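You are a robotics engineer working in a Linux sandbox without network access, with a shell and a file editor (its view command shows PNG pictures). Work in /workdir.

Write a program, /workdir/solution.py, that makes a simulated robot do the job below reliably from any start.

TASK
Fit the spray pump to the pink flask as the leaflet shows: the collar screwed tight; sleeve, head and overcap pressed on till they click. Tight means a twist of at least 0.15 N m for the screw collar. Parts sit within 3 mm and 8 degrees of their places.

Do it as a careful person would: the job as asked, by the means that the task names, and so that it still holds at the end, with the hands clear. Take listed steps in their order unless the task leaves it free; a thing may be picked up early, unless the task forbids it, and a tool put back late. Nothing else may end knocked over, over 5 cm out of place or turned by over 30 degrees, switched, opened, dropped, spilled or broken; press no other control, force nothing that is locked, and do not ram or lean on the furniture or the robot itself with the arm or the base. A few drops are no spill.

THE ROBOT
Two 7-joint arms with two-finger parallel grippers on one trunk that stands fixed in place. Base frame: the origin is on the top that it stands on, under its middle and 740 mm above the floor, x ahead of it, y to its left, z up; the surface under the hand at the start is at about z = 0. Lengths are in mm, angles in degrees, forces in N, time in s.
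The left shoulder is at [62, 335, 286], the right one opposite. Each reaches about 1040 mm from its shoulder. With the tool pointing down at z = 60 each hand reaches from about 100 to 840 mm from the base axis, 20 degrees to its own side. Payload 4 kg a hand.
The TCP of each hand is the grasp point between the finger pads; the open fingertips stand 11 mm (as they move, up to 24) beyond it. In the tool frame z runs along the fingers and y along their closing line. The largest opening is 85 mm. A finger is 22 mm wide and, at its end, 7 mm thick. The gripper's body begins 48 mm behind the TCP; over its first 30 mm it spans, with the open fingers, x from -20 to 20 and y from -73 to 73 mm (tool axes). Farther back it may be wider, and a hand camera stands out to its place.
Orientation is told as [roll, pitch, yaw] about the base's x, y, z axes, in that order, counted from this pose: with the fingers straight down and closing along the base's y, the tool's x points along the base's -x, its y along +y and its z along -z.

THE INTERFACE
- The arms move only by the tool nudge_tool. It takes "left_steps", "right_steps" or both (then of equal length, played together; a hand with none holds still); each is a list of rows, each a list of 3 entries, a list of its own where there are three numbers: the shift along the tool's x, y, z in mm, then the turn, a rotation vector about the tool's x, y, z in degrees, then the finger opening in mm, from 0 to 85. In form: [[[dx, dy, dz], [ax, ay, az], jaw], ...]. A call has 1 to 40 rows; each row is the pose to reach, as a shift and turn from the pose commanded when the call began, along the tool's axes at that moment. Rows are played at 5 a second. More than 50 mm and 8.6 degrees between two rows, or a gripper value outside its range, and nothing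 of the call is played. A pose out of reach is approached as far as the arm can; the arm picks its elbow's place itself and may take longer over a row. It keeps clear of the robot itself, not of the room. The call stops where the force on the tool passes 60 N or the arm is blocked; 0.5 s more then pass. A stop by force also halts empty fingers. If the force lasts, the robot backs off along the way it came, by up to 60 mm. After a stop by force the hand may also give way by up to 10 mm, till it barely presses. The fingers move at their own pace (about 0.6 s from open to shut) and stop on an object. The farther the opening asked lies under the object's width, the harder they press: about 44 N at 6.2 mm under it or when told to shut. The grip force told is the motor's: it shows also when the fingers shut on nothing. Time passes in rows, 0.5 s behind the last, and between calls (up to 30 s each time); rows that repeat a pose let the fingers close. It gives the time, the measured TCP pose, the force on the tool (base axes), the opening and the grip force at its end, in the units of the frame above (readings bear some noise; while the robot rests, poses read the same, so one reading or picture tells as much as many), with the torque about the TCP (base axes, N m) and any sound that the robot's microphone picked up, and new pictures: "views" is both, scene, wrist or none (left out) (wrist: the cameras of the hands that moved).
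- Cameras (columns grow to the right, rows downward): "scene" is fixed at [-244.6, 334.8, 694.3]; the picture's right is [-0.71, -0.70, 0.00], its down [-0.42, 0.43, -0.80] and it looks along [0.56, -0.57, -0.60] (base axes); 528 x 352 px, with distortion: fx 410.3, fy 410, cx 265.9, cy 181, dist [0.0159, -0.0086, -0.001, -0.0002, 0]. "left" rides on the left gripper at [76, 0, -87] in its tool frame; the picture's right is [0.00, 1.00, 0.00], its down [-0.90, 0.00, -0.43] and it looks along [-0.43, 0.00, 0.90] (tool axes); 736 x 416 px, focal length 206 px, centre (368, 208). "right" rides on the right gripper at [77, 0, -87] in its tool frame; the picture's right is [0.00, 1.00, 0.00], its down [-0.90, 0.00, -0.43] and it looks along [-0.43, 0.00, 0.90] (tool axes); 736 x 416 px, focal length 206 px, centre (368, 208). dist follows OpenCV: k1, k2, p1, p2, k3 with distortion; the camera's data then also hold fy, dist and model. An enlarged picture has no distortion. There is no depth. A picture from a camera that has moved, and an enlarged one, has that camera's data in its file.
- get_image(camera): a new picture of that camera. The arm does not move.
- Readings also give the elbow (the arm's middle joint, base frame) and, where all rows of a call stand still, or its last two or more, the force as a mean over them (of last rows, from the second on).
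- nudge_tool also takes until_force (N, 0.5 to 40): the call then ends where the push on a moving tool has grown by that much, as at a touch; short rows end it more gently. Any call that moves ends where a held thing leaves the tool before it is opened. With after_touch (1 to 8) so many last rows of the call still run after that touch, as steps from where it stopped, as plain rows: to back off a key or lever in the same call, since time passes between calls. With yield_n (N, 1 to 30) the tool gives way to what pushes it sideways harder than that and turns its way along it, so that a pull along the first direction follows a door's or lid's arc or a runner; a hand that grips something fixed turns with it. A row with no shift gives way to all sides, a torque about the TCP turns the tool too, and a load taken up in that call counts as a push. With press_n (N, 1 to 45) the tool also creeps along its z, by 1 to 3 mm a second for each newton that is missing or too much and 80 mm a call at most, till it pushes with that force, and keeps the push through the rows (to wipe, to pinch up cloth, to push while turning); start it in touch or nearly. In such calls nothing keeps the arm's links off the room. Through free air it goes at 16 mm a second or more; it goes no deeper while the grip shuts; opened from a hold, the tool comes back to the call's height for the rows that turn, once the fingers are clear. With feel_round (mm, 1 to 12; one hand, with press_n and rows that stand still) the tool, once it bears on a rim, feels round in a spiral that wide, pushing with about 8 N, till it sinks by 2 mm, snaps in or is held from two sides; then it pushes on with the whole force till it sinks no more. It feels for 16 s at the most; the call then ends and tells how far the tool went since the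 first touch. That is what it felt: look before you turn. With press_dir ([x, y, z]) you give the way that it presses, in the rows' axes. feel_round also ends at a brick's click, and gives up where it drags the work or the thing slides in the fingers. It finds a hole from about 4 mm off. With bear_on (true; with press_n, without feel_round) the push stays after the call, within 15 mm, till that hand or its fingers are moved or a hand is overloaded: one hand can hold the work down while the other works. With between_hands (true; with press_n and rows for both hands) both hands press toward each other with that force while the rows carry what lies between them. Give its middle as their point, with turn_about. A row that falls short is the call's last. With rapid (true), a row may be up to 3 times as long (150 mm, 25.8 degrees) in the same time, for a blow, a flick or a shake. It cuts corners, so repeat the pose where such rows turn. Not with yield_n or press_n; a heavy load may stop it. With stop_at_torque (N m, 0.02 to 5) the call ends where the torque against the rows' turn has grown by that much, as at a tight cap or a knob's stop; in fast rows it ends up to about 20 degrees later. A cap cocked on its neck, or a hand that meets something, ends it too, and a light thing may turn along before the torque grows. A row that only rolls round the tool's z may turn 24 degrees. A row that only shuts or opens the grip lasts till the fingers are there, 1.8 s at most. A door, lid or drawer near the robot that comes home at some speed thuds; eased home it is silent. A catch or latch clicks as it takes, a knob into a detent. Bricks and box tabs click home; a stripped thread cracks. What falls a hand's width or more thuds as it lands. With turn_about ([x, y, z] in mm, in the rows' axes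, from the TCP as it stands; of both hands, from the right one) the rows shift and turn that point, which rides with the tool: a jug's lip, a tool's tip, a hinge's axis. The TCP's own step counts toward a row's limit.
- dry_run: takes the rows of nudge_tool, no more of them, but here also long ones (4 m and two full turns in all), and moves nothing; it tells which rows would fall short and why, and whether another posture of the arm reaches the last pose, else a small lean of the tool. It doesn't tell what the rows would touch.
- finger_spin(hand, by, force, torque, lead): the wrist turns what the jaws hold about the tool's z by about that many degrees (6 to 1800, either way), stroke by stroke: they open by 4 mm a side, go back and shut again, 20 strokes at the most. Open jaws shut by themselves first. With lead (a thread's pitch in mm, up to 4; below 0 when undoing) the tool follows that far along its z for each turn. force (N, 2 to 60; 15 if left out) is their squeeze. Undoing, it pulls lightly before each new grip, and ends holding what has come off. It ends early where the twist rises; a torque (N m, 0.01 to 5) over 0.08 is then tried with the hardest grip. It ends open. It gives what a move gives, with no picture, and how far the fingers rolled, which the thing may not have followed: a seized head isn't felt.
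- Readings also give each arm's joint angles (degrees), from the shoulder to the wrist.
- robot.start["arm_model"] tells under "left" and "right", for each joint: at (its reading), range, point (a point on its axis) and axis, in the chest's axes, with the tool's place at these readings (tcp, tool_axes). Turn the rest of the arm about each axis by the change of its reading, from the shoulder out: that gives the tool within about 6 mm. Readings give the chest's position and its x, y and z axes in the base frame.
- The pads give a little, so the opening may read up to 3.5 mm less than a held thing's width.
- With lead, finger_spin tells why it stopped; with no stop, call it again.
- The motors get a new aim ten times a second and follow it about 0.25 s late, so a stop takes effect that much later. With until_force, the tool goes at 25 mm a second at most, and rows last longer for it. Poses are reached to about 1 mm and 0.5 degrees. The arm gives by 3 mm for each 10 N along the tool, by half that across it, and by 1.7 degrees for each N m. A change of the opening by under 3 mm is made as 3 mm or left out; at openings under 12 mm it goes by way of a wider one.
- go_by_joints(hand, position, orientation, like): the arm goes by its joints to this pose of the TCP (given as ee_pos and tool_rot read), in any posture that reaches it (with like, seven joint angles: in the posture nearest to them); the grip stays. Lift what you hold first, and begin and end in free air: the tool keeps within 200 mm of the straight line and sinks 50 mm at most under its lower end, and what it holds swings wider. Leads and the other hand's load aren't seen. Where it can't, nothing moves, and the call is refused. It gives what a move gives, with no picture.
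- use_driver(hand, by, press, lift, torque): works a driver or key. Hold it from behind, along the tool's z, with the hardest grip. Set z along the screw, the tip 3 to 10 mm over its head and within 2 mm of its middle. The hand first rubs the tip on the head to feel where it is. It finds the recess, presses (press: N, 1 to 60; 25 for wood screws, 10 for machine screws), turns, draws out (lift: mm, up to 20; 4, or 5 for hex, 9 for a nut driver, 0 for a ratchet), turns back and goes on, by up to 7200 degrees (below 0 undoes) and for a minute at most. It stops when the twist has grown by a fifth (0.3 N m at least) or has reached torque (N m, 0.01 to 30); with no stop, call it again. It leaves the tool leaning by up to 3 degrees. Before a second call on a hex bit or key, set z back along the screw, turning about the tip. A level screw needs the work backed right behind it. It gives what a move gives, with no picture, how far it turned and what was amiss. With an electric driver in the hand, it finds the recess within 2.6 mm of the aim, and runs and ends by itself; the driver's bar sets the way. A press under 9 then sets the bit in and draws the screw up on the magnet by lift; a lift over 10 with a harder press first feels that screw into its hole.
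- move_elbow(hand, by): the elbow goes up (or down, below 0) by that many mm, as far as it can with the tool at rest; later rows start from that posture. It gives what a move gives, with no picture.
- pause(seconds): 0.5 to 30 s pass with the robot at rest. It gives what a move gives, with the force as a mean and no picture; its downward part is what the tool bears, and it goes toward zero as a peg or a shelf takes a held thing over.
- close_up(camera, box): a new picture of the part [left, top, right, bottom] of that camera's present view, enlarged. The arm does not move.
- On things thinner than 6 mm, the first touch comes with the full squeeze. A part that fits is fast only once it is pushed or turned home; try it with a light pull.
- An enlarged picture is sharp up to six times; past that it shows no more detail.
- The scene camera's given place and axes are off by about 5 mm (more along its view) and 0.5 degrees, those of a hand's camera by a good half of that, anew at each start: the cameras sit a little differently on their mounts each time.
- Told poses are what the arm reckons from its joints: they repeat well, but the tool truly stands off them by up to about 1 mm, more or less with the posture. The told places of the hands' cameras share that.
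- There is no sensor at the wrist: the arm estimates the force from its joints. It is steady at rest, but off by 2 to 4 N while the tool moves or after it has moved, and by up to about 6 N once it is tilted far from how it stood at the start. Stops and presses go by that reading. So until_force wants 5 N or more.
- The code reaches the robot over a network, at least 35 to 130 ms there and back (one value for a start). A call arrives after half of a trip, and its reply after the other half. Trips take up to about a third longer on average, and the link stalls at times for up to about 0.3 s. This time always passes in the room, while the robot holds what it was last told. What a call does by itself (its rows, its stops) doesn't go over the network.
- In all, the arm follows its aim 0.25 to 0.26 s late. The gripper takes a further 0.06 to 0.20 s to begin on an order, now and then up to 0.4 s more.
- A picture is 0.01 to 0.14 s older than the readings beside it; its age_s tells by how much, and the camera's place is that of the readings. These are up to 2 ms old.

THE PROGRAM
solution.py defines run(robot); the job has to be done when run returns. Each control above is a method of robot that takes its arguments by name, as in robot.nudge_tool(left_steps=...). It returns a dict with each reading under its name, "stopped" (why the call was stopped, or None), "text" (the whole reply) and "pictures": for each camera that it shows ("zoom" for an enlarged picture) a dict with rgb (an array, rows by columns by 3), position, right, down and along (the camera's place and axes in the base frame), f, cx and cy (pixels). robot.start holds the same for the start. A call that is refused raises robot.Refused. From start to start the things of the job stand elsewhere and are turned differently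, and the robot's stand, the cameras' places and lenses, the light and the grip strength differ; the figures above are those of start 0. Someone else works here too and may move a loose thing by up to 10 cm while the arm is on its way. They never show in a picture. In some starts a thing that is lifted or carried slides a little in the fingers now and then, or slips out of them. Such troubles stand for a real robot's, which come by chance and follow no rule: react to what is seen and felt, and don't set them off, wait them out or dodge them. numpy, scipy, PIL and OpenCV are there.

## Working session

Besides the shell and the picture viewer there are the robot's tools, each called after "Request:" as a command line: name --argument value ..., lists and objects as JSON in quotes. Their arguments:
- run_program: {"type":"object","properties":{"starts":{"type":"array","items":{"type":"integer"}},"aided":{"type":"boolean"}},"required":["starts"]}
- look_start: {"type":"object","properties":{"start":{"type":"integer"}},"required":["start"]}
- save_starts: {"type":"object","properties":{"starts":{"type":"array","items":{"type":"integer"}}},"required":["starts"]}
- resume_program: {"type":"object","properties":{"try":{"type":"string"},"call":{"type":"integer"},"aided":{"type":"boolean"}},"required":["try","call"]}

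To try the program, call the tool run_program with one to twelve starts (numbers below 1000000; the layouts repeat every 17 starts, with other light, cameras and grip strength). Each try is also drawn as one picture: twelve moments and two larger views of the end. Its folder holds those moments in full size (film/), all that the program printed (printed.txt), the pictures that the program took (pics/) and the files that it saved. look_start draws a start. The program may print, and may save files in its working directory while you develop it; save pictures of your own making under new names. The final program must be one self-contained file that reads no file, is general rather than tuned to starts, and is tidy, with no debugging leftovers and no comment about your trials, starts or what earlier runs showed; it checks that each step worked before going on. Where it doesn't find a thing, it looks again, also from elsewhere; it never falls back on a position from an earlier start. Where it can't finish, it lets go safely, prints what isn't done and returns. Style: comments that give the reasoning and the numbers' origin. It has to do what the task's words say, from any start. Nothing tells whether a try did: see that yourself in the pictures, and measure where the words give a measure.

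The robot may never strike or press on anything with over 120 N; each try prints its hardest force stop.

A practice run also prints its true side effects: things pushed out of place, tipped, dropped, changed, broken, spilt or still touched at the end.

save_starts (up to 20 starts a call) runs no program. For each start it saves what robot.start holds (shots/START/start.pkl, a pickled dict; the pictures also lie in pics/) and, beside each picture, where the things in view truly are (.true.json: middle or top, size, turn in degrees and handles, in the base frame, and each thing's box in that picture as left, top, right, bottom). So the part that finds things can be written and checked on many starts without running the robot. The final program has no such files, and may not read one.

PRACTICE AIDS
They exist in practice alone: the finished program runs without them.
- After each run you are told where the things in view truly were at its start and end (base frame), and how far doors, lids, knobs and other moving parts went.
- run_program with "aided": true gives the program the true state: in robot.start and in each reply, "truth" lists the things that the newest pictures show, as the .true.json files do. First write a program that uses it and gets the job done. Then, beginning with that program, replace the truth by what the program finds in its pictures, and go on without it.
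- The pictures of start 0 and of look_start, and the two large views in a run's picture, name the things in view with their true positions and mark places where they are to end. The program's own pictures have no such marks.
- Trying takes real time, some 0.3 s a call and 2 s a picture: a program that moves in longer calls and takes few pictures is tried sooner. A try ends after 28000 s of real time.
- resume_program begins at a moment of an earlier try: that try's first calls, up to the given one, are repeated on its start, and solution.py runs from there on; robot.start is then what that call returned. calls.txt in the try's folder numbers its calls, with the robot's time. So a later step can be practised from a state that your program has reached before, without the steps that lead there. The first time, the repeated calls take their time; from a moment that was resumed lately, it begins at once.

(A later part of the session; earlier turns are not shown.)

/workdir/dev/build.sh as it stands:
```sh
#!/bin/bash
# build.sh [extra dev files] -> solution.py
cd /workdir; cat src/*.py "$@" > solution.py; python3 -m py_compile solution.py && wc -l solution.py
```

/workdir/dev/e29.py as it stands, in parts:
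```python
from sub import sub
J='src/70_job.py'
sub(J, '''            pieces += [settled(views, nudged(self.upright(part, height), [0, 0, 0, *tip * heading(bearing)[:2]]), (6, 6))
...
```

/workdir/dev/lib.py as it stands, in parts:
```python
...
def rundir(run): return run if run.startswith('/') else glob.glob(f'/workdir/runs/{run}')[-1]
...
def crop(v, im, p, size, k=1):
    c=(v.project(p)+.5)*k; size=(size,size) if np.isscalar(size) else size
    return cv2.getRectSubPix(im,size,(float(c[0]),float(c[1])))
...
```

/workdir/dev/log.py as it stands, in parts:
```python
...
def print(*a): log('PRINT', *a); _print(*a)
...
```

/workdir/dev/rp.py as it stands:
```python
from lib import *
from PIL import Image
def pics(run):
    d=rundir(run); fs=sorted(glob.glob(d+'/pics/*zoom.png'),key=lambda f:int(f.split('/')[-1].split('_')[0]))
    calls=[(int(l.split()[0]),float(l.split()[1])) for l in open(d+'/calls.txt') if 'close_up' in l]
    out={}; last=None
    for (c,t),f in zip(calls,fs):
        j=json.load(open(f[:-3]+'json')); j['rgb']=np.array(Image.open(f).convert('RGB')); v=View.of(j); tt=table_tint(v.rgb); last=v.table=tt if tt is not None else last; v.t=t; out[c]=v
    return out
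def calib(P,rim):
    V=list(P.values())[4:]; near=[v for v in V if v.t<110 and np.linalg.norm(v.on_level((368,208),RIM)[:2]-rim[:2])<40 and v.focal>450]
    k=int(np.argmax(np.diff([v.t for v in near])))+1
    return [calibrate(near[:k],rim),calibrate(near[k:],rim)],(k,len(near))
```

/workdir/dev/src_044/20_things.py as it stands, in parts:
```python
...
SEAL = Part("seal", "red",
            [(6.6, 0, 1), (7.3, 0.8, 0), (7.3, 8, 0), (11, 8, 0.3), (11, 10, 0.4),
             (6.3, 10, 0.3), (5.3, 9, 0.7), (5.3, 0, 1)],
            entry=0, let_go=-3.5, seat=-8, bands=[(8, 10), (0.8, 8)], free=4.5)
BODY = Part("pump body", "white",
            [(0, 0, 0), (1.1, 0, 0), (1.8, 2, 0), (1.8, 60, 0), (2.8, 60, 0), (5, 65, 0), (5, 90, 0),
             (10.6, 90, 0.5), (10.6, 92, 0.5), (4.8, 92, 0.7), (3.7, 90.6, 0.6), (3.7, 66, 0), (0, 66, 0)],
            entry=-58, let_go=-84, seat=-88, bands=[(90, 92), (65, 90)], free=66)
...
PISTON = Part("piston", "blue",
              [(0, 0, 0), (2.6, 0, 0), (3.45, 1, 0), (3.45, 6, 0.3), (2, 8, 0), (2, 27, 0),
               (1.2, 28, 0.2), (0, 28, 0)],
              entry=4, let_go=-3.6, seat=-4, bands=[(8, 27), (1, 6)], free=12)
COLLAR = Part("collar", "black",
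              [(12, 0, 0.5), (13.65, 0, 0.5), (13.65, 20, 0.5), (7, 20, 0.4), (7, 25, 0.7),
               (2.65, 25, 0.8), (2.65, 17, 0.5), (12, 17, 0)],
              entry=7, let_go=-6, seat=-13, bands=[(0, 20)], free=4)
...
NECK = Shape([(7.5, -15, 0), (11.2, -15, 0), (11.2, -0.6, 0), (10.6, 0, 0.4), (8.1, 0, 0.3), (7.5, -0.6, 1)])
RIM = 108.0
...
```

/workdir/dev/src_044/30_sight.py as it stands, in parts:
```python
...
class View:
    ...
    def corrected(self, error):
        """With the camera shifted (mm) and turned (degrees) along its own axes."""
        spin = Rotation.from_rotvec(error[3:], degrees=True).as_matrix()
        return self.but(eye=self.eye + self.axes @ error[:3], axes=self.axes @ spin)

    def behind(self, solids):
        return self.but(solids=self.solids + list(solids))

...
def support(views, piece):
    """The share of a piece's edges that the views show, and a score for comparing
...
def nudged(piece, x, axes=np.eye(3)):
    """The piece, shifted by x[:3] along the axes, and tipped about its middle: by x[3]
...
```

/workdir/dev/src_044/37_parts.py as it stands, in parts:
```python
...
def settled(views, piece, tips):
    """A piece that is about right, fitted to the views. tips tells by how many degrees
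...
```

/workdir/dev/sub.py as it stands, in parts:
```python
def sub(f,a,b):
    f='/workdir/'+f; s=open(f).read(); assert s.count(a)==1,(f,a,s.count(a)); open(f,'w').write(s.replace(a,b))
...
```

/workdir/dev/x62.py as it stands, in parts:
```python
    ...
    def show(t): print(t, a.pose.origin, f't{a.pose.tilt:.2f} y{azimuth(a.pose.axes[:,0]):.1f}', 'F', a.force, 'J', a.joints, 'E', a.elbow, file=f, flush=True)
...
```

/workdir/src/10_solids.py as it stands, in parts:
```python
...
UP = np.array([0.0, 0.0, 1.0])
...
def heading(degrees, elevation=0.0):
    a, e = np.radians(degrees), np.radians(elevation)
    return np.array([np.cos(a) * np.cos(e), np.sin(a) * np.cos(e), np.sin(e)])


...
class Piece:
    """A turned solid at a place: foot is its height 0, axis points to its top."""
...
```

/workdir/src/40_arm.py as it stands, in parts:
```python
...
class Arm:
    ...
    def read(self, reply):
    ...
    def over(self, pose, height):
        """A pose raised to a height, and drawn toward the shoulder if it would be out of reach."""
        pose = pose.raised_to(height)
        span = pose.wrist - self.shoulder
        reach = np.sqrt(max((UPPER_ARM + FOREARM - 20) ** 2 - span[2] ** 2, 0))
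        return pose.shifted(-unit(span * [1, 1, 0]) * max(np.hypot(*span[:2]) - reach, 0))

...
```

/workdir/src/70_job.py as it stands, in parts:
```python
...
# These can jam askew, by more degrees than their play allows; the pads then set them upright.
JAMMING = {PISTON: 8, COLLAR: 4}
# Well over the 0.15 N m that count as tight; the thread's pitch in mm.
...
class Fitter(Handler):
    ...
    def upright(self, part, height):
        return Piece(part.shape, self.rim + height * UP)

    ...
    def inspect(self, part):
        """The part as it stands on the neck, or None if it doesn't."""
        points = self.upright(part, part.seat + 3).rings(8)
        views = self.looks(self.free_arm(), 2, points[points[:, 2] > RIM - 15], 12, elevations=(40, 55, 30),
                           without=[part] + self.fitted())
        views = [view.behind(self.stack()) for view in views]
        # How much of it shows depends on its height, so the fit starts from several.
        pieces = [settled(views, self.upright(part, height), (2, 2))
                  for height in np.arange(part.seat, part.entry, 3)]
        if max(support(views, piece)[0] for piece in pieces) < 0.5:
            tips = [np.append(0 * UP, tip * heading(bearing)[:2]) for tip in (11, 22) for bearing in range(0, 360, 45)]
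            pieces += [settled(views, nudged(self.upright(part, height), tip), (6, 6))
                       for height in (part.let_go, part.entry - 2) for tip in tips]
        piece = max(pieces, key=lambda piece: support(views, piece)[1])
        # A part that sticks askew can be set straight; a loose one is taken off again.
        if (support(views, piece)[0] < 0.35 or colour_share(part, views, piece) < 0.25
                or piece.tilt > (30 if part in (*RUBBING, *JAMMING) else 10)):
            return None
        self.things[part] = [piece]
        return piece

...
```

```bash
cd /workdir && cat src/30_sight.py
```

```text
# ---------------------------------------------------------------------------
# Fitting solids to pictures
# ---------------------------------------------------------------------------

# The edge response that a wrong fit collects in an ordinary picture.
CHANCE = 0.2


class View:
    """A picture with its camera; solids are the things known to hide others in it."""

    def __init__(self, rgb, eye, axes, focal, centre, solids=()):
        self.rgb, self.eye, self.axes = rgb, eye, axes
        self.focal, self.centre, self.solids = focal, np.array(centre, float), list(solids)
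        self.table, self.veil, self.cache = None, None, {}

    @staticmethod
    def of(picture):
        axes = np.column_stack([picture[name] for name in ("right", "down", "along")])
        # The camera's data count from the picture's corner, arrays from a pixel's middle.
        return View(np.asarray(picture["rgb"]), np.array(picture["position"], float), axes,
                    picture["f"], (picture["cx"] - 0.5, picture["cy"] - 0.5))

    def but(self, **changes):
        view = copy.copy(self)
        view.__dict__.update(changes)
        return view

    def corrected(self, error):
        """With the camera shifted (mm) and turned (degrees) along its own axes."""
        spin = Rotation.from_rotvec(error[3:], degrees=True).as_matrix()
        return self.but(eye=self.eye + self.axes @ error[:3], axes=self.axes @ spin)

    def behind(self, solids):
        return self.but(solids=self.solids + list(solids))

    def repainted(self, rgb):
        return self.but(rgb=rgb, cache={})

    def veiled(self, point):
        """For a thing that is to be sought far round a point: rather than hiding edges
        of that thing, the solids before it blank the picture, with their own edges."""
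        return self.but(solids=[], veil=(self.solids, point), cache={})

    def project(self, points):
        q = (np.asarray(points, float) - self.eye) @ self.axes
        return q[..., :2] / np.maximum(q[..., 2:], 1.0) * self.focal + self.centre

    def ray(self, pixel):
        return unit((np.asarray(pixel) - self.centre) / self.focal @ self.axes[:, :2].T + self.axes[:, 2])

    def on_level(self, pixel, z):
        ray = self.ray(pixel)
        return self.eye + ray * (z - self.eye[2]) / np.minimum(ray[..., 2:], -1e-3)

    def scale(self, point):
        """Pixels to the millimetre at a point."""
        return self.focal / max((point - self.eye) @ self.axes[:, 2], 1.0)

    def holds(self, pixels, border=0):
        size = np.array(self.rgb.shape[1::-1])
        return ((pixels >= border) & (pixels <= size - 1 - border)).all(-1)

    def hidden(self, points):
        out = np.zeros(len(points), bool)
        # The lines end short of the eye, which sits in the camera's own housing.
        ends = self.eye + 25 * unit(points - self.eye)
        for solid in self.solids:
            out |= solid.blocks(points, ends)
        return out

    def shrunk(self, by):
        key = ("shrunk", by)
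        if key not in self.cache:
            h, w = self.rgb.shape[:2]
            whole = self.rgb[:h - h % by, :w - w % by].astype(np.float32)
            self.cache[key] = cv2.resize(whole, (w // by, h // by), interpolation=cv2.INTER_AREA), {}
        rgb, cache = self.cache[key]
        return self.but(rgb=rgb, cache=cache, focal=self.focal / by,
                        centre=(self.centre + 0.5) / by - 0.5)

    def edge_field(self):
        """Per pixel, the cosine and sine of twice the edge's direction, scaled to
        about 1 on any clear edge. A matching edge so counts for a fit, a crossing
        one against it, and clutter for nothing."""
        if "edges" not in self.cache:
            # The square root lifts the edges of dark things.
            image = cv2.GaussianBlur(np.sqrt(self.rgb.astype(np.float32) + 4), (0, 0), 1.0)
            gx, gy = (cv2.Sobel(image, cv2.CV_32F, *d, scale=1 / 8) for d in ((1, 0), (0, 1)))
            xx, yy, xy = (gx * gx).sum(2), (gy * gy).sum(2), (gx * gy).sum(2)
            # Most of a picture is plain, so its median gradient is the grain.
            grain = 6 * np.median(xx + yy) + 0.03 ** 2
            peak = cv2.dilate(xx + yy, np.ones((5, 5), np.uint8)) + grain
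            field = np.dstack([(xx - yy) / peak, 2 * xy / peak])
            if self.veil:
                # A third layer scores the blank at chance, so that it tells nothing either way.
                blank = self.blank(*self.veil)[..., None]
                field = np.dstack([field * (1 - blank), np.float32(CHANCE) * blank])
            self.cache["edges"] = field
        return self.cache["edges"]

    def blank(self, solids, point):
        """The pixels on solids up to 40 mm behind a point, with a millimetre round them."""
        height, width = self.rgb.shape[:2]
        rays = self.ray(np.indices((width, height)).T.reshape(-1, 2))
        covered = self.behind(solids).hidden(self.eye + (np.linalg.norm(point - self.eye) + 40) * rays)
        return cv2.dilate(covered.reshape(height, width).astype(np.uint8), disc(self, point, 2))


class Trace:
    """The edges of a piece as a view should show them."""

    def __init__(self, view, piece, spacing):
        points, tangents, outward, weight = piece.edges(view.eye, spacing)
        pixels = view.project(points)
        keep = view.holds(pixels, 2) & ~view.hidden(points + 0.3 * outward)
        self.view, self.piece = view, piece
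        self.points, self.pixels = points[keep], pixels[keep]
        along = view.project(self.points + 0.1 * tangents[keep]) - self.pixels
        # An edge counts by the length that it shows, in mm.
        shown = np.linalg.norm(along, axis=1) / (0.1 * view.scale(piece.centre))
        self.weight = weight[keep] * np.minimum(shown, 1) * spacing
        self.normals = unit(along[:, ::-1] * [1, -1])
        nx, ny = self.normals.T
        self.doubled = np.column_stack([nx * nx - ny * ny, 2 * nx * ny])

    def response(self, offsets):
        """How well the picture has each edge at these offsets (px) across it."""
        at = (self.pixels[:, None] + offsets[:, None] * self.normals[:, None]).astype(np.float32)
        field = cv2.remap(self.view.edge_field(), at, None, cv2.INTER_LINEAR)
        return (field * self.doubled[:, None]).sum(2)

    def misses(self, reach):
        """How far off (px) the best edge within reach lies, and how clear it is."""
        offsets = np.arange(-reach - 0.5, reach + 0.6, 0.5)
        response = self.response(offsets)
        best = 1 + np.argmax((response * np.exp(-0.5 * (offsets / reach) ** 2))[:, 1:-1], axis=1)
        before, peak, after = (response[np.arange(len(best)), best + i] for i in (-1, 0, 1))
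        between = (after - before) / np.maximum(4 * peak - 2 * before - 2 * after, 1e-3)
        return offsets[best] + 0.5 * np.clip(between, -1, 1), np.maximum(peak, 0)

    def shift_scores(self, reach):
        """The summed response for every shift of the whole trace by up to reach px."""
        field = np.pad(self.view.edge_field(), ((reach, reach), (reach, reach), (0, 0)))
        scores = np.zeros((2 * reach + 1, 2 * reach + 1), np.float32)
        layers = np.column_stack([self.doubled, np.ones(len(self.doubled))])[:, :field.shape[2]]
        factors = (layers * self.weight[:, None]).astype(np.float32)
        for (u, v), factor in zip(np.rint(self.pixels).astype(int), factors):
            scores += field[v:v + 2 * reach + 1, u:u + 2 * reach + 1] @ factor
        return cv2.GaussianBlur(scores, (0, 0), 0.7)


def at_scale(view, piece, millimetres):
    """The view, shrunk till a pixel spans about so much at the piece."""
    return view.shrunk(max(1, int(round(view.scale(piece.centre) * millimetres))))


def spacing_for(piece):
    return float(np.clip(piece.size / 35, 0.5, 1.2))


def scores(views, piece, shifts, coarse=0.35, slack=0.0):
    """How well all views together show a piece at each of the shifts. It works on
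    pixels that are coarse mm wide, and forgives each view an error of slack mm."""
    total = np.zeros(len(shifts))
    for view in views:
        view = at_scale(view, piece, coarse)
        trace = Trace(view, piece, 1.3 * spacing_for(piece))
        moves = view.project(piece.centre + shifts) - view.project(piece.centre)
        reach = int(np.abs(moves).max()) + 2
        at = (moves + reach).astype(np.float32)[:, None]
        table = trace.shift_scores(reach)
        if slack:
            table = cv2.dilate(table, disc(view, piece.centre, 2 * slack))
        total += np.concatenate([cv2.remap(table, chunk, None, cv2.INTER_LINEAR)[:, 0]
                                 for chunk in np.array_split(at, len(at) // 30000 + 1)])
        total -= CHANCE * trace.weight.sum()
    return total


def search(views, piece, shifts, coarse=0.35):
    """The piece at the best of the shifts, and its score."""
    total = scores(views, piece, shifts, coarse)
    return piece.shifted(shifts[np.argmax(total)]), total.max()


def refine(scene, spread, start=None, reaches=(0.9, 0.6, 0.4, 0.3, 0.3)):
    """Gauss-Newton fit of some numbers to the edges in the pictures.

    scene(numbers) gives pairs of a view and a piece. The numbers are expected
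    at zero, give or take the spread; reaches are in mm.
    """
    spread = np.asarray(spread, float)
    x = np.zeros(len(spread)) if start is None else np.array(start, float)
    for reach in reaches:
        normal, pull = np.diag(spread ** -2), -x * spread ** -2
        varied = [scene(x + 0.01 * step) for step in np.eye(len(x))]
        for i, (view, piece) in enumerate(scene(x)):
            small = at_scale(view, piece, 0.15)
            trace = Trace(small, piece, spacing_for(piece))
            if not len(trace.points):
                continue
            scale = small.scale(piece.centre)
            miss, clear = trace.misses(max(reach * scale, 1.5))
            miss /= scale
            base, slopes = view.project(trace.points), []
            for other_view, other in (pairs[i] for pairs in varied):
                moved = other_view.project(piece.carry(trace.points, other))
                slopes.append(((moved - base) * trace.normals).sum(1))
            slopes = np.array(slopes).T / (0.01 * view.scale(piece.centre))
            # A millimetre of clear edge is good to about 0.4 mm; strays fade out.
            weight = trace.weight * clear / (1 + (2 * miss / reach) ** 2) / 0.4 ** 2
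            normal += slopes.T @ (slopes * weight[:, None])
            pull += slopes.T @ (miss * weight)
        x += np.linalg.solve(normal, pull)
    return x


def support(views, piece):
    """The share of a piece's edges that the views show, and a score for comparing
    poses, in which an edge that is missing counts against."""
    found = expected = 0.0
    for view in views:
        small = at_scale(view, piece, 0.2)
        trace = Trace(small, piece, spacing_for(piece))
        if len(trace.points):
            slack = max(0.2 * small.scale(piece.centre), 0.8)
            found += trace.weight @ trace.response(np.linspace(-slack, slack, 5)).max(1)
            expected += trace.weight.sum()
    return found / max(expected, 8.0), found - 1.5 * CHANCE * expected


def nudged(piece, x, axes=np.eye(3)):
    """The piece, shifted by x[:3] along the axes, and tipped about its middle: by x[3]
    about the third axis, as far as that lies across it, and by x[4] the other way."""
    across = np.cross(piece.axis, axes[:, 2])
    across = unit(across) if np.linalg.norm(across) > 1e-3 else axes[:, 0]
    tip = x[3] * np.cross(across, piece.axis) + x[4] * across
    axis = Rotation.from_rotvec(tip, degrees=True).apply(piece.axis)
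    return Piece(piece.shape, piece.centre + axes @ x[:3] - piece.shape.middle * axis, axis)


def grid(*spans, step):
    ranges = [np.linspace(-span, span, 2 * int(span / step) + 1) * (span >= step) for span in spans]
    return np.stack(np.meshgrid(*ranges), -1).reshape(-1, len(spans))
```

```bash
cd /workdir && ls runs | tail -20; cat dev/lib.py; W=200 dev/L 047_start100 0 2000 2>/dev/null | grep -n -i -E "inspect|straighten|press|piston" | head -40
```

```text
042_start9
043_start1
043_start14
043_start7
043_start9
044_start100
044_start101
044_start102
044_start103
044_start104
044_start105
044_start106
044_start107
044_start108
044_start109
044_start110
044_start111
045_start100
046_start100
047_start100
import glob, pickle, sys, json, os, time
for f in sorted(glob.glob('/workdir/src/*.py')): exec(compile(open(f).read(), f, 'exec'))
np.set_printoptions(precision=2, suppress=True)
def rundir(run): return run if run.startswith('/') else glob.glob(f'/workdir/runs/{run}')[-1]
def views(run, tag='*'):
    out=[]
    for f in sorted(glob.glob(f'{rundir(run)}/z/*_{tag}.pkl')):
        z=pickle.load(open(f,'rb')); v=View(z['rgb'],z['eye'],z['axes'],z['focal'],z['centre']); v.z=z; t=table_tint(v.rgb); v.table=t if t is not None else np.array([-.35,-.03,4.84]); v.n=int(os.path.basename(f)[:3]); out.append(v)
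    return out
def tr(run): return json.load(open(f'{rundir(run)}/truth.json'))
def bgr(v, k=1, g=0.8):
    im=(255*(np.clip(v.rgb[..., ::-1],0,255)/255.)**g).astype('u1').copy()
    return im if k==1 else cv2.resize(im,None,fx=k,fy=k,interpolation=cv2.INTER_CUBIC if k>1 else cv2.INTER_AREA)
def over(v, solids, k=1, im=None, col=(0,255,0)):
    im=bgr(v,k) if im is None else im
    P=lambda p: tuple(int(x) for x in np.rint(((v.project(p)+.5)*k-.5)*8).clip(-1e5,1e5))
    for s in solids:
        if isinstance(s,Box):
            c=s.corners()
            for i in range(8):
                for b in (1,2,4):
                    if not i&b and min((c[[i,i|b]]-v.eye)@v.axes[:,2])>10: cv2.line(im,P(c[i]),P(c[i|b]),col,1,cv2.LINE_AA,3)
        else:
            t=Trace(v,s,max(0.8,4/v.scale(s.centre)/k))
            for p in t.points: cv2.circle(im,P(p),5,col,-1,cv2.LINE_AA,3)
    return im
def crop(v, im, p, size, k=1):
    c=(v.project(p)+.5)*k; size=(size,size) if np.isscalar(size) else size
    return cv2.getRectSubPix(im,size,(float(c[0]),float(c[1])))
def label(im,t): cv2.putText(im,str(t),(2,12),0,.42,(0,255,255),1,cv2.LINE_AA); return im
def stack(ims, cols):
    H=max(i.shape[0] for i in ims); W=max(i.shape[1] for i in ims)
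    ims=[cv2.copyMakeBorder(i,0,H-i.shape[0],0,W-i.shape[1],0) for i in ims]
    while len(ims)%cols: ims.append(ims[0]*0)
    return np.vstack([np.hstack(ims[i:i+cols]) for i in range(0,len(ims),cols)])
def show(ims, cols): cv2.imwrite('/workdir/pics/m.png', stack(ims, cols))
FIX={'leaflet':LEAFLET,'square spray flask':FLASK,'pump holder':PUMP_HOLDER,'closure holder':CLOSURE_HOLDER}
def world(T):
    out=[]
    for n,m in FIX.items():
        if n in T: out+=m.stood(*T[n]['centre'][:2],T[n]['yaw'])
    return out
RUNS=sorted((os.path.basename(d) for d in glob.glob('/workdir/runs/01[56]_start*')), key=lambda r:int(r.split('start')[1]))
NAMES=dict(zip(['neck seal','pump body','pump spring','pump piston','screw collar','collar sleeve','spray head','spray overcap'],PARTS))
def _undo(x):
    if isinstance(x,dict) and '_cls' in x:
        o=object.__new__(globals()[x['_cls']]); o.__dict__.update({k:_undo(v) for k,v in x.items() if k!='_cls'}); (x['_cls']=='View') and o.__dict__.setdefault('veil',None); return o
    if isinstance(x,list): return [_undo(y) for y in x]
    if isinstance(x,str): return {p.name:p for p in PARTS}.get(x,x)
    return x
def kept(run,pat): return [(os.path.basename(f)[:-4],_undo(pickle.load(open(f,'rb')))) for f in sorted(glob.glob(f'{rundir(run)}/k/{pat}.pkl'))]
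1: 697 [3] ('pump piston', [354, 98, 117], 24) ('screw collar', [351, 101, 125], 4) ('collar sleeve', [425, -33, 11], 0)
2: 703 [9] inspect collar -> <[351.93 101.29 112.19] ax[-0.03 0.04 1 ]> T[351, 101, 125] tilt4 z[111, 139] 
9: 787 [45] YAW pump piston -90.0 [355, 98, 117] 24
10: 790 [48] inspect piston -> <[353.46 99.02 103.62] ax[0.12 -0.02 0.99]> T[355, 98, 117] tilt24 z[103, 132] 
11: 806 [59] reach_down piston <[353.46 99.02 103.62] ax[0.12 -0.02 0.99]> 0 31.31 -> right T[355, 98, 117] tilt24 z[103, 132] 
14: 809 [62] YAW pump piston -90.0 [355, 98, 118] 24
16: 810 [63] YAW pump piston -89.0 [355, 98, 118] 18
23: 813 [66] YAW pump piston -98.0 [353, 98, 118] 13
25: 815 [66] press piston <[353.46 99.02 103.62] ax[0.12 -0.02 0.99]> -> None T[353, 98, 118] tilt13 z[103, 132] 
26: 821 [72] inspect piston -> <[349.46 101.08 105.57] ax[0.12 -0.05 0.99]> T[353, 98, 118] tilt13 z[103, 132] 
27: 821 [72] fasten piston -> True T[353, 98, 118] tilt13 z[103, 132] cpu4
28: 821 [72] install piston -> None T[353, 98, 118] tilt13 z[103, 132] cpu4
29: 821 [72] mend_piston -> None cpu33
37: 904 [124] YAW pump piston -98.0 [353, 99, 117] 21
43: 936 [145] YAW pump piston -101.0 [353, 99, 118] 21
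50: 970 [167] YAW pump piston -101.0 [353, 100, 118] 20
58: 1003 [189] YAW pump piston -101.0 [353, 100, 118] 21
67: 1034 [209] YAW pump piston -101.0 [352, 99, 116] 18
81: 1113 [260] YAW pump piston -103.0 [353, 100, 117] 20
82: 1117 [263] inspect piston -> <[347.53 101.82 103.45] ax[0.32 -0.11 0.94]> T[353, 100, 117] tilt20 z[103, 131] 
83: 1141 [278] reach_down piston <[347.53 101.82 103.45] ax[0.32 -0.11 0.94]> 31.05 14 -> right T[353, 100, 117] tilt20 z[103, 131] 
84: 1141 [279] YAW pump piston -100.0 [350, 101, 119] 6
85: 1142 [280] YAW pump piston -102.0 [351, 101, 118] 7
86: 1146 [281] straighten piston <[347.53 101.82 103.45] ax[0.32 -0.11 0.94]> -> None T[351, 101, 118] tilt7 z[103, 132] 
87: 1152 [287] inspect piston -> <[350.36 100.26 103.55] ax[0.11 0.06 0.99]> T[351, 101, 118] tilt7 z[103, 132] 
88: 1171 [300] reach_down piston <[350.36 100.26 103.55] ax[0.11 0.06 0.99]> 0 31.31 -> right T[351, 101, 118] tilt7 z[103, 132] 
92: 1173 [303] YAW pump piston -102.0 [351, 101, 118] 9
97: 1175 [305] YAW pump piston -101.0 [353, 100, 117] 15
100: 1177 [307] YAW pump piston -102.0 [353, 100, 117] 13
101: 1179 [307] press piston <[350.36 100.26 103.55] ax[0.11 0.06 0.99]> -> None T[353, 100, 117] tilt13 z[103, 132] 
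102: 1185 [313] inspect piston -> <[351.32 100.45 106.12] ax[0.23 0.03 0.97]> T[353, 100, 117] tilt13 z[103, 132] 
103: 1185 [313] fasten piston -> False T[353, 100, 117] tilt13 z[103, 132] cpu7
104: 1193 [319] inspect piston -> <[351.82 99.95 105.92] ax[0.23 0.03 0.97]> T[353, 100, 117] tilt13 z[103, 132] 
105: 1213 [332] reach_down piston <[351.82 99.95 105.92] ax[0.23 0.03 0.97]> 24.84 14 -> right T[353, 100, 117] tilt13 z[103, 132] 
106: 1213 [333] YAW pump piston -103.0 [351, 100, 118] 3
107: 1214 [334] YAW pump piston -102.0 [350, 100, 117] 4
109: 1218 [335] straighten piston <[351.82 99.95 105.92] ax[0.23 0.03 0.97]> -> None T[350, 100, 117] tilt4 z[103, 132] 
110: 1224 [341] inspect piston -> <[350.79 100.59 103.02] ax[0.02 0.05 1 ]> T[350, 100, 117] tilt4 z[103, 132] 
111: 1224 [341] fasten piston -> True T[350, 100, 117] tilt4 z[103, 132] cpu3
112: 1224 [341] install piston -> None T[350, 100, 117] tilt4 z[103, 132] cpu10
```

```bash
cd /workdir/dev && export OMP_NUM_THREADS=1 && cat > t70.py <<'EOF'
from rp import *
P=pics('047_start100'); print(sorted(P)[:40])
rim=np.array([350.29,100.57,RIM])
up=lambda p,h: Piece(p.shape, rim+h*UP)
st=[Piece(NECK,rim),up(SEAL,SEAL.seat),up(BODY,BODY.seat)]
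errs=[np.array([2.09, -2.52, -8.23, 0.03, -0.12, -0.03]), np.array([-0.3, -1, -1.88, -0.5, -0.09, 0.04])]
C={int(l.split()[0]):l for l in open(rundir('047_start100')+'/calls.txt')}
ims=[]
for a,b in ((45,48),(69,72),(260,263),(284,287),(310,313),(338,341)):
    cs=[c for c in P if a-1<=c<=b]
    vs=[P[c].corrected(errs['right' in C[c]]).behind(st) for c in cs]
    part=PISTON
    pieces=[settled(vs,up(part,h),(2,2)) for h in np.arange(part.seat,part.entry,3)]
    p=max(pieces,key=lambda p:support(vs,p)[1]); print(cs,'upright',p.foot,round(p.tilt,1),np.round(support(vs,p),2))
    t0=time.time()
    tips=[np.append(0*UP,tip*heading(bb)[:2]) for tip in (11,22) for bb in range(0,360,45)]
    ps=[settled(vs,nudged(up(part,h),tip),(6,6)) for h in (part.let_go,part.entry-2) for tip in tips]
    q=max(ps,key=lambda p:support(vs,p)[1]); print('   tilted',q.foot,round(q.tilt,1),np.round(support(vs,q),2),round(time.time()-t0,1))
    # pivoting about the seat
    t0=time.time()
    ps=[]
    for tip in (11,22):
        for bb in range(0,360,45):
            ax=heading(bb,90-tip); ps.append(settled(vs,Piece(part.shape,rim+(part.let_go+3.5)*UP-3.5*ax,ax),(6,6)))
    r=max(ps,key=lambda p:support(vs,p)[1]); print('   pivot ',r.foot,round(r.tilt,1),np.round(support(vs,r),2),round(time.time()-t0,1))
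    for v in vs:
        im=over(v,[p],col=(0,255,0)); im=over(v,[q],im=im,col=(0,0,255)); ims.append(crop(v,im,rim+12*UP,(240,300)))
show(ims,6)
EOF
python3 t70.py
```

```text
[5, 8, 11, 14, 19, 22, 25, 28, 31, 34, 39, 42, 45, 48, 51, 54, 59, 62, 65, 68, 73, 76, 79, 82, 87, 90, 94, 110, 113, 116, 122, 133, 136, 139, 156, 159, 162, 165, 169, 183]
[45, 48] upright [354.31  96.67 102.75] 0.1 [0.31 0.35]
   tilted [349.27  99.89 102.85] 13.5 [ 0.76 20.6 ] 1.2
   pivot  [349.08  99.52 102.59] 13.4 [ 0.76 21.08] 0.6
[68] upright [348.23  97.03 105.08] 0.9 [ 0.24 -2.24]
   tilted [351.52  99.33 101.46] 20.9 [0.44 2.6 ] 0.7
   pivot  [351.99 100.19 103.11] 20.6 [0.44 2.77] 0.3
[] upright [346.29  96.57 100.  ] 0.0 [0. 0.]
   tilted [348.65  96.57 100.63] 11.0 [0. 0.] 0.0
   pivot  [345.62  96.57 100.46] 11.0 [0. 0.] 0.0
[283] upright [350.11 101.83 103.61] 1.2 [ 0.73 19.47]
   tilted [346.84  96.78 102.38] 8.7 [ 0.81 20.04] 0.7
   pivot  [348.08  98.66 103.15] 6.6 [ 0.79 20.39] 0.3
[311] upright [346.36  96.45 102.06] 0.4 [0.42 5.89]
   tilted [346.02  94.97 101.77] 7.3 [0.37 3.21] 0.7
   pivot  [348.88  99.14 104.67] 12.2 [0.31 0.44] 0.4
[] upright [346.29  96.57 100.  ] 0.0 [0. 0.]
   tilted [348.65  96.57 100.63] 11.0 [0. 0.] 0.0
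   pivot  [345.62  96.57 100.46] 11.0 [0. 0.] 0.0
```

```bash
cd /workdir && grep close_up runs/047_start100/calls.txt | awk '{print $1,$2,$3,$4,$5}' | tail -75 | tr '\n' ';' ; ls runs/047_start100/pics | wc -l; grep -c close_up runs/047_start100/calls.txt; ls runs/047_start100/pics | head -5; head -3 runs/047_start100/calls.txt
```

```text
406 633.6 s close_up ;409 636.3 s close_up ;412 639.5 s close_up ;422 656.5 s close_up ;427 664.8 s close_up ;430 667.5 s close_up ;433 670.6 s close_up ;443 687.3 s close_up ;453 700.0 s close_up ;456 703.2 s close_up ;461 711.9 s close_up ;464 715.1 s close_up ;470 752.9 s close_up ;492 787.3 s close_up ;495 790.6 s close_up ;499 796.9 s close_up ;516 817.8 s close_up ;519 821.1 s close_up ;524 831.3 s close_up ;527 835.0 s close_up ;533 846.8 s close_up ;550 872.5 s close_up ;553 875.3 s close_up ;556 878.5 s close_up ;566 896.2 s close_up ;571 904.6 s close_up ;574 907.4 s close_up ;577 910.5 s close_up ;586 926.5 s close_up ;592 936.6 s close_up ;595 939.5 s close_up ;598 942.7 s close_up ;608 960.0 s close_up ;614 970.0 s close_up ;617 972.8 s close_up ;620 976.0 s close_up ;630 993.3 s close_up ;636 1003.4 s close_up ;639 1006.4 s close_up ;642 1009.5 s close_up ;649 1023.3 s close_up ;656 1034.4 s close_up ;659 1037.4 s close_up ;662 1040.7 s close_up ;666 1048.0 s close_up ;669 1052.7 s close_up ;672 1056.2 s close_up ;682 1073.6 s close_up ;701 1106.9 s close_up ;704 1110.6 s close_up ;707 1113.5 s close_up ;710 1116.8 s close_up ;716 1127.3 s close_up ;731 1149.2 s close_up ;734 1152.5 s close_up ;738 1158.6 s close_up ;757 1182.2 s close_up ;760 1185.6 s close_up ;763 1189.4 s close_up ;766 1192.7 s close_up ;770 1199.4 s close_up ;785 1220.8 s close_up ;788 1224.2 s close_up ;793 1232.8 s close_up ;796 1237.9 s close_up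 ;802 1253.3 s close_up ;817 1276.8 s close_up ;820 1279.7 s close_up ;823 1282.8 s close_up ;831 1298.2 s close_up ;838 1308.4 s close_up ;841 1311.7 s close_up ;844 1315.1 s close_up ;860 1407.8 s close_up ;863 1412.1 s close_up ;138
152
496_left.json
496_left.png
497_right.json
497_right.png
501_zoom.json
1 1.5 s nudge_tool
2 2.7 s nudge_tool
3 10.9 s go_by_joints
```

```bash
cd /workdir/dev && export OMP_NUM_THREADS=1 && python3 - <<'EOF'
s=open('rp.py').read()
s=s.replace("out={}; last=None","calls=calls[-len(fs):]; out={}; last=None")
open('rp.py','w').write(s)
s=open('t70.py').read()
s=s.replace("((45,48),(69,72),(260,263),(284,287),(310,313),(338,341))","((492,495),(516,519),(707,710),(731,734),(757,760),(785,788))")
s=s.replace("vs=[P[c].corrected(errs['right' in C[c]]).behind(st) for c in cs]","vs=[P[c].corrected(errs[1]).behind(st) for c in cs]")
open('t70.py','w').write(s)
EOF
ls ../runs/047_start100/pics | grep -c zoom.png; python3 t70.py; W=200 ./L 047_start100 760 800 | head
```

```text
67
[453, 456, 461, 464, 470, 492, 495, 499, 516, 519, 524, 527, 533, 550, 553, 556, 566, 571, 574, 577, 586, 592, 595, 598, 608, 614, 617, 620, 630, 636, 639, 642, 649, 656, 659, 662, 666, 669, 672, 682]
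[492, 495] upright [354.24  98.58 102.49] 2.2 [ 0.45 14.22]
   tilted [353.46  99.02 103.62] 7.2 [ 0.48 17.77] 1.5
   pivot  [349.78 100.98 103.37] 24.4 [ 0.71 39.26] 0.7
[516, 519] upright [351.09 100.1  106.89] 1.5 [ 0.43 16.85]
   tilted [349.46 101.08 105.57] 7.2 [ 0.48 21.53] 1.4
   pivot  [350.67 100.5  103.14] 13.6 [ 0.71 40.07] 0.7
[707, 710] upright [350.83 101.26 100.93] 1.3 [ 0.24 -5.87]
   tilted [344.59 104.9  104.6 ] 13.7 [ 0.4  10.31] 1.5
   pivot  [347.05 105.08 105.24] 16.6 [ 0.4  11.15] 0.7
[731, 734] upright [352.99 101.37 102.75] 0.4 [ 0.43 13.64]
   tilted [350.36 100.26 103.55] 7.3 [ 0.68 41.5 ] 1.4
   pivot  [350.3  100.41 103.76] 7.3 [ 0.69 42.03] 0.7
[757, 760] upright [354.32 102.38 103.6 ] 0.4 [0.3  0.49]
   tilted [351.32 100.45 106.12] 13.1 [ 0.51 25.12] 1.4
   pivot  [350.31 100.49 102.62] 13.5 [ 0.71 42.51] 0.7
[785, 788] upright [350.79 100.59 103.02] 3.2 [ 0.74 45.94]
   tilted [350.07 100.76 103.  ] 4.1 [ 0.75 47.42] 1.6
   pivot  [350.06 100.78 103.  ] 4.1 [ 0.75 47.34] 0.7
 773 [35] take collar G(right held<[0 0 30.9] ax[0 0 -1.]> spin96 open37) -> None w26.9 ([350.7 101.6 200.8] t3.6 y58) T[352, 100, 183] tilt4 z[169, 196] 
 776 [37] carry right [36] 42 -> ([200.56 100.25 33.88] t0.3 y70) 
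 782 [40] ! nudge_tool stopped in row 3 (right hand): the force on the tool changed by as much as was asked; the commanded pose now lies on the row's line, as far along as the tool got
 785 [42] set_down right collar [36] -> None T[201, 100, 13] tilt0 z[0, 25] 
 787 [45] YAW pump piston -90.0 [355, 98, 117] 24
 790 [48] inspect piston -> <[353.46 99.02 103.62] ax[0.12 -0.02 0.99]> T[355, 98, 117] tilt24 z[103, 132] 
```

```bash
cd /workdir/dev && export OMP_NUM_THREADS=1 && cat > e30.py <<'EOF'
from sub import sub
f='src/70_job.py'
sub(f,'JAMMING = {PISTON: 8, COLLAR: 4}','JAMMING = {PISTON: 6, COLLAR: 4}')
sub(f,'''        if max(support(views, piece)[0] for piece in pieces) < 0.5:
            tips = [np.append(0 * UP, tip * heading(bearing)[:2]) for tip in (11, 22) for bearing in range(0, 360, 45)]
            pieces += [settled(views, nudged(self.upright(part, height), tip), (6, 6))
                       for height in (part.let_go, part.entry - 2) for tip in tips]
''','''        if max(support(views, piece)[0] for piece in pieces) < (0.6 if part is PISTON else 0.5):
            # It may lie askew on its seat, or stick in it and lean about its first 7 mm.
            leans = [heading(bearing, 90 - tip) for tip in (11, 22) for bearing in range(0, 360, 45)]
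            pivots = ((part.let_go, part.shape.middle), (part.entry - 2, part.shape.middle), (part.let_go, 3.5))
            pieces += [settled(views, Piece(part.shape, self.rim + (height + pivot) * UP - pivot * axis, axis), (6, 6))
                       for height, pivot in pivots for axis in leans]
''')
EOF
python3 e30.py && cat > t71.py <<'EOF'
# piston inspections in batch 044: upright support, and what the tilted starts would make of them
from rp import *
import re
for run in sorted(glob.glob('/workdir/runs/044_start*')):
    print(os.path.basename(run), open(run+'/printed.txt').read()[:200].replace('\n',' | '))
EOF
python3 t71.py; grep -h "inspect piston" ../runs/03[57]_*/log.txt ../runs/041_*/log.txt 2>/dev/null | sed -e 's/.*-> //' | awk '{print}' | grep -o "tilt[0-9]*" | sort | uniq -c
```

```text
044_start100 Trying again, as 2932.2624751491294 is not a number from -1800 to 1800. | Trying again, as 2889.6305592587178 is not a number from -1800 to 1800. | Trying again, as 2928.65484722845 is not a number from -
044_start101 
044_start102 Trying again, as the collar has been moved. | 
044_start103 Trying again, as there is no way to carry the part. | 
044_start104 
044_start105 Trying again, as there is no way to carry the part. | Trying again, as the left hand did not get where it should (the held thing left the tool). | Trying again, as the right hand did not get where it shou
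044_start106 
044_start107 Trying again, as the right hand did not get where it should (the held thing left the tool). | 
044_start108 
044_start109 Trying again, as the collar has been moved. | 
044_start110 Trying again, as the right hand did not get where it should (the held thing left the tool). | 
044_start111 
      8 tilt0
     17 tilt1
      4 tilt2
      4 tilt3
      2 tilt4
      1 tilt5
      2 tilt6
      3 tilt94
```

```bash
cd /workdir && dev/build.sh && python3 -m py_compile solution.py && awk 'length>120' solution.py | wc -l; grep -n -i -E "DEV|truth|open\(|pickle|start [0-9]|log\(" solution.py | head; python3 -m pyflakes solution.py 2>/dev/null | head; wc -l solution.py; rm -rf dev/src_048; cp -r src dev/src_048; cp solution.py dev/solution_048.py
```

```text
2429 solution.py
0
647:# Ranges of log(red / green), log(blue / green) and log(brightness), each less
666:    logs = np.log(cv2.GaussianBlur(rgb.astype(np.float32), (0, 0), 0.8) + 6)
832:        misfit = abs(np.log(size / np.sqrt(shape.area * np.pi * shape.radius ** 2)))
2429 solution.py
```

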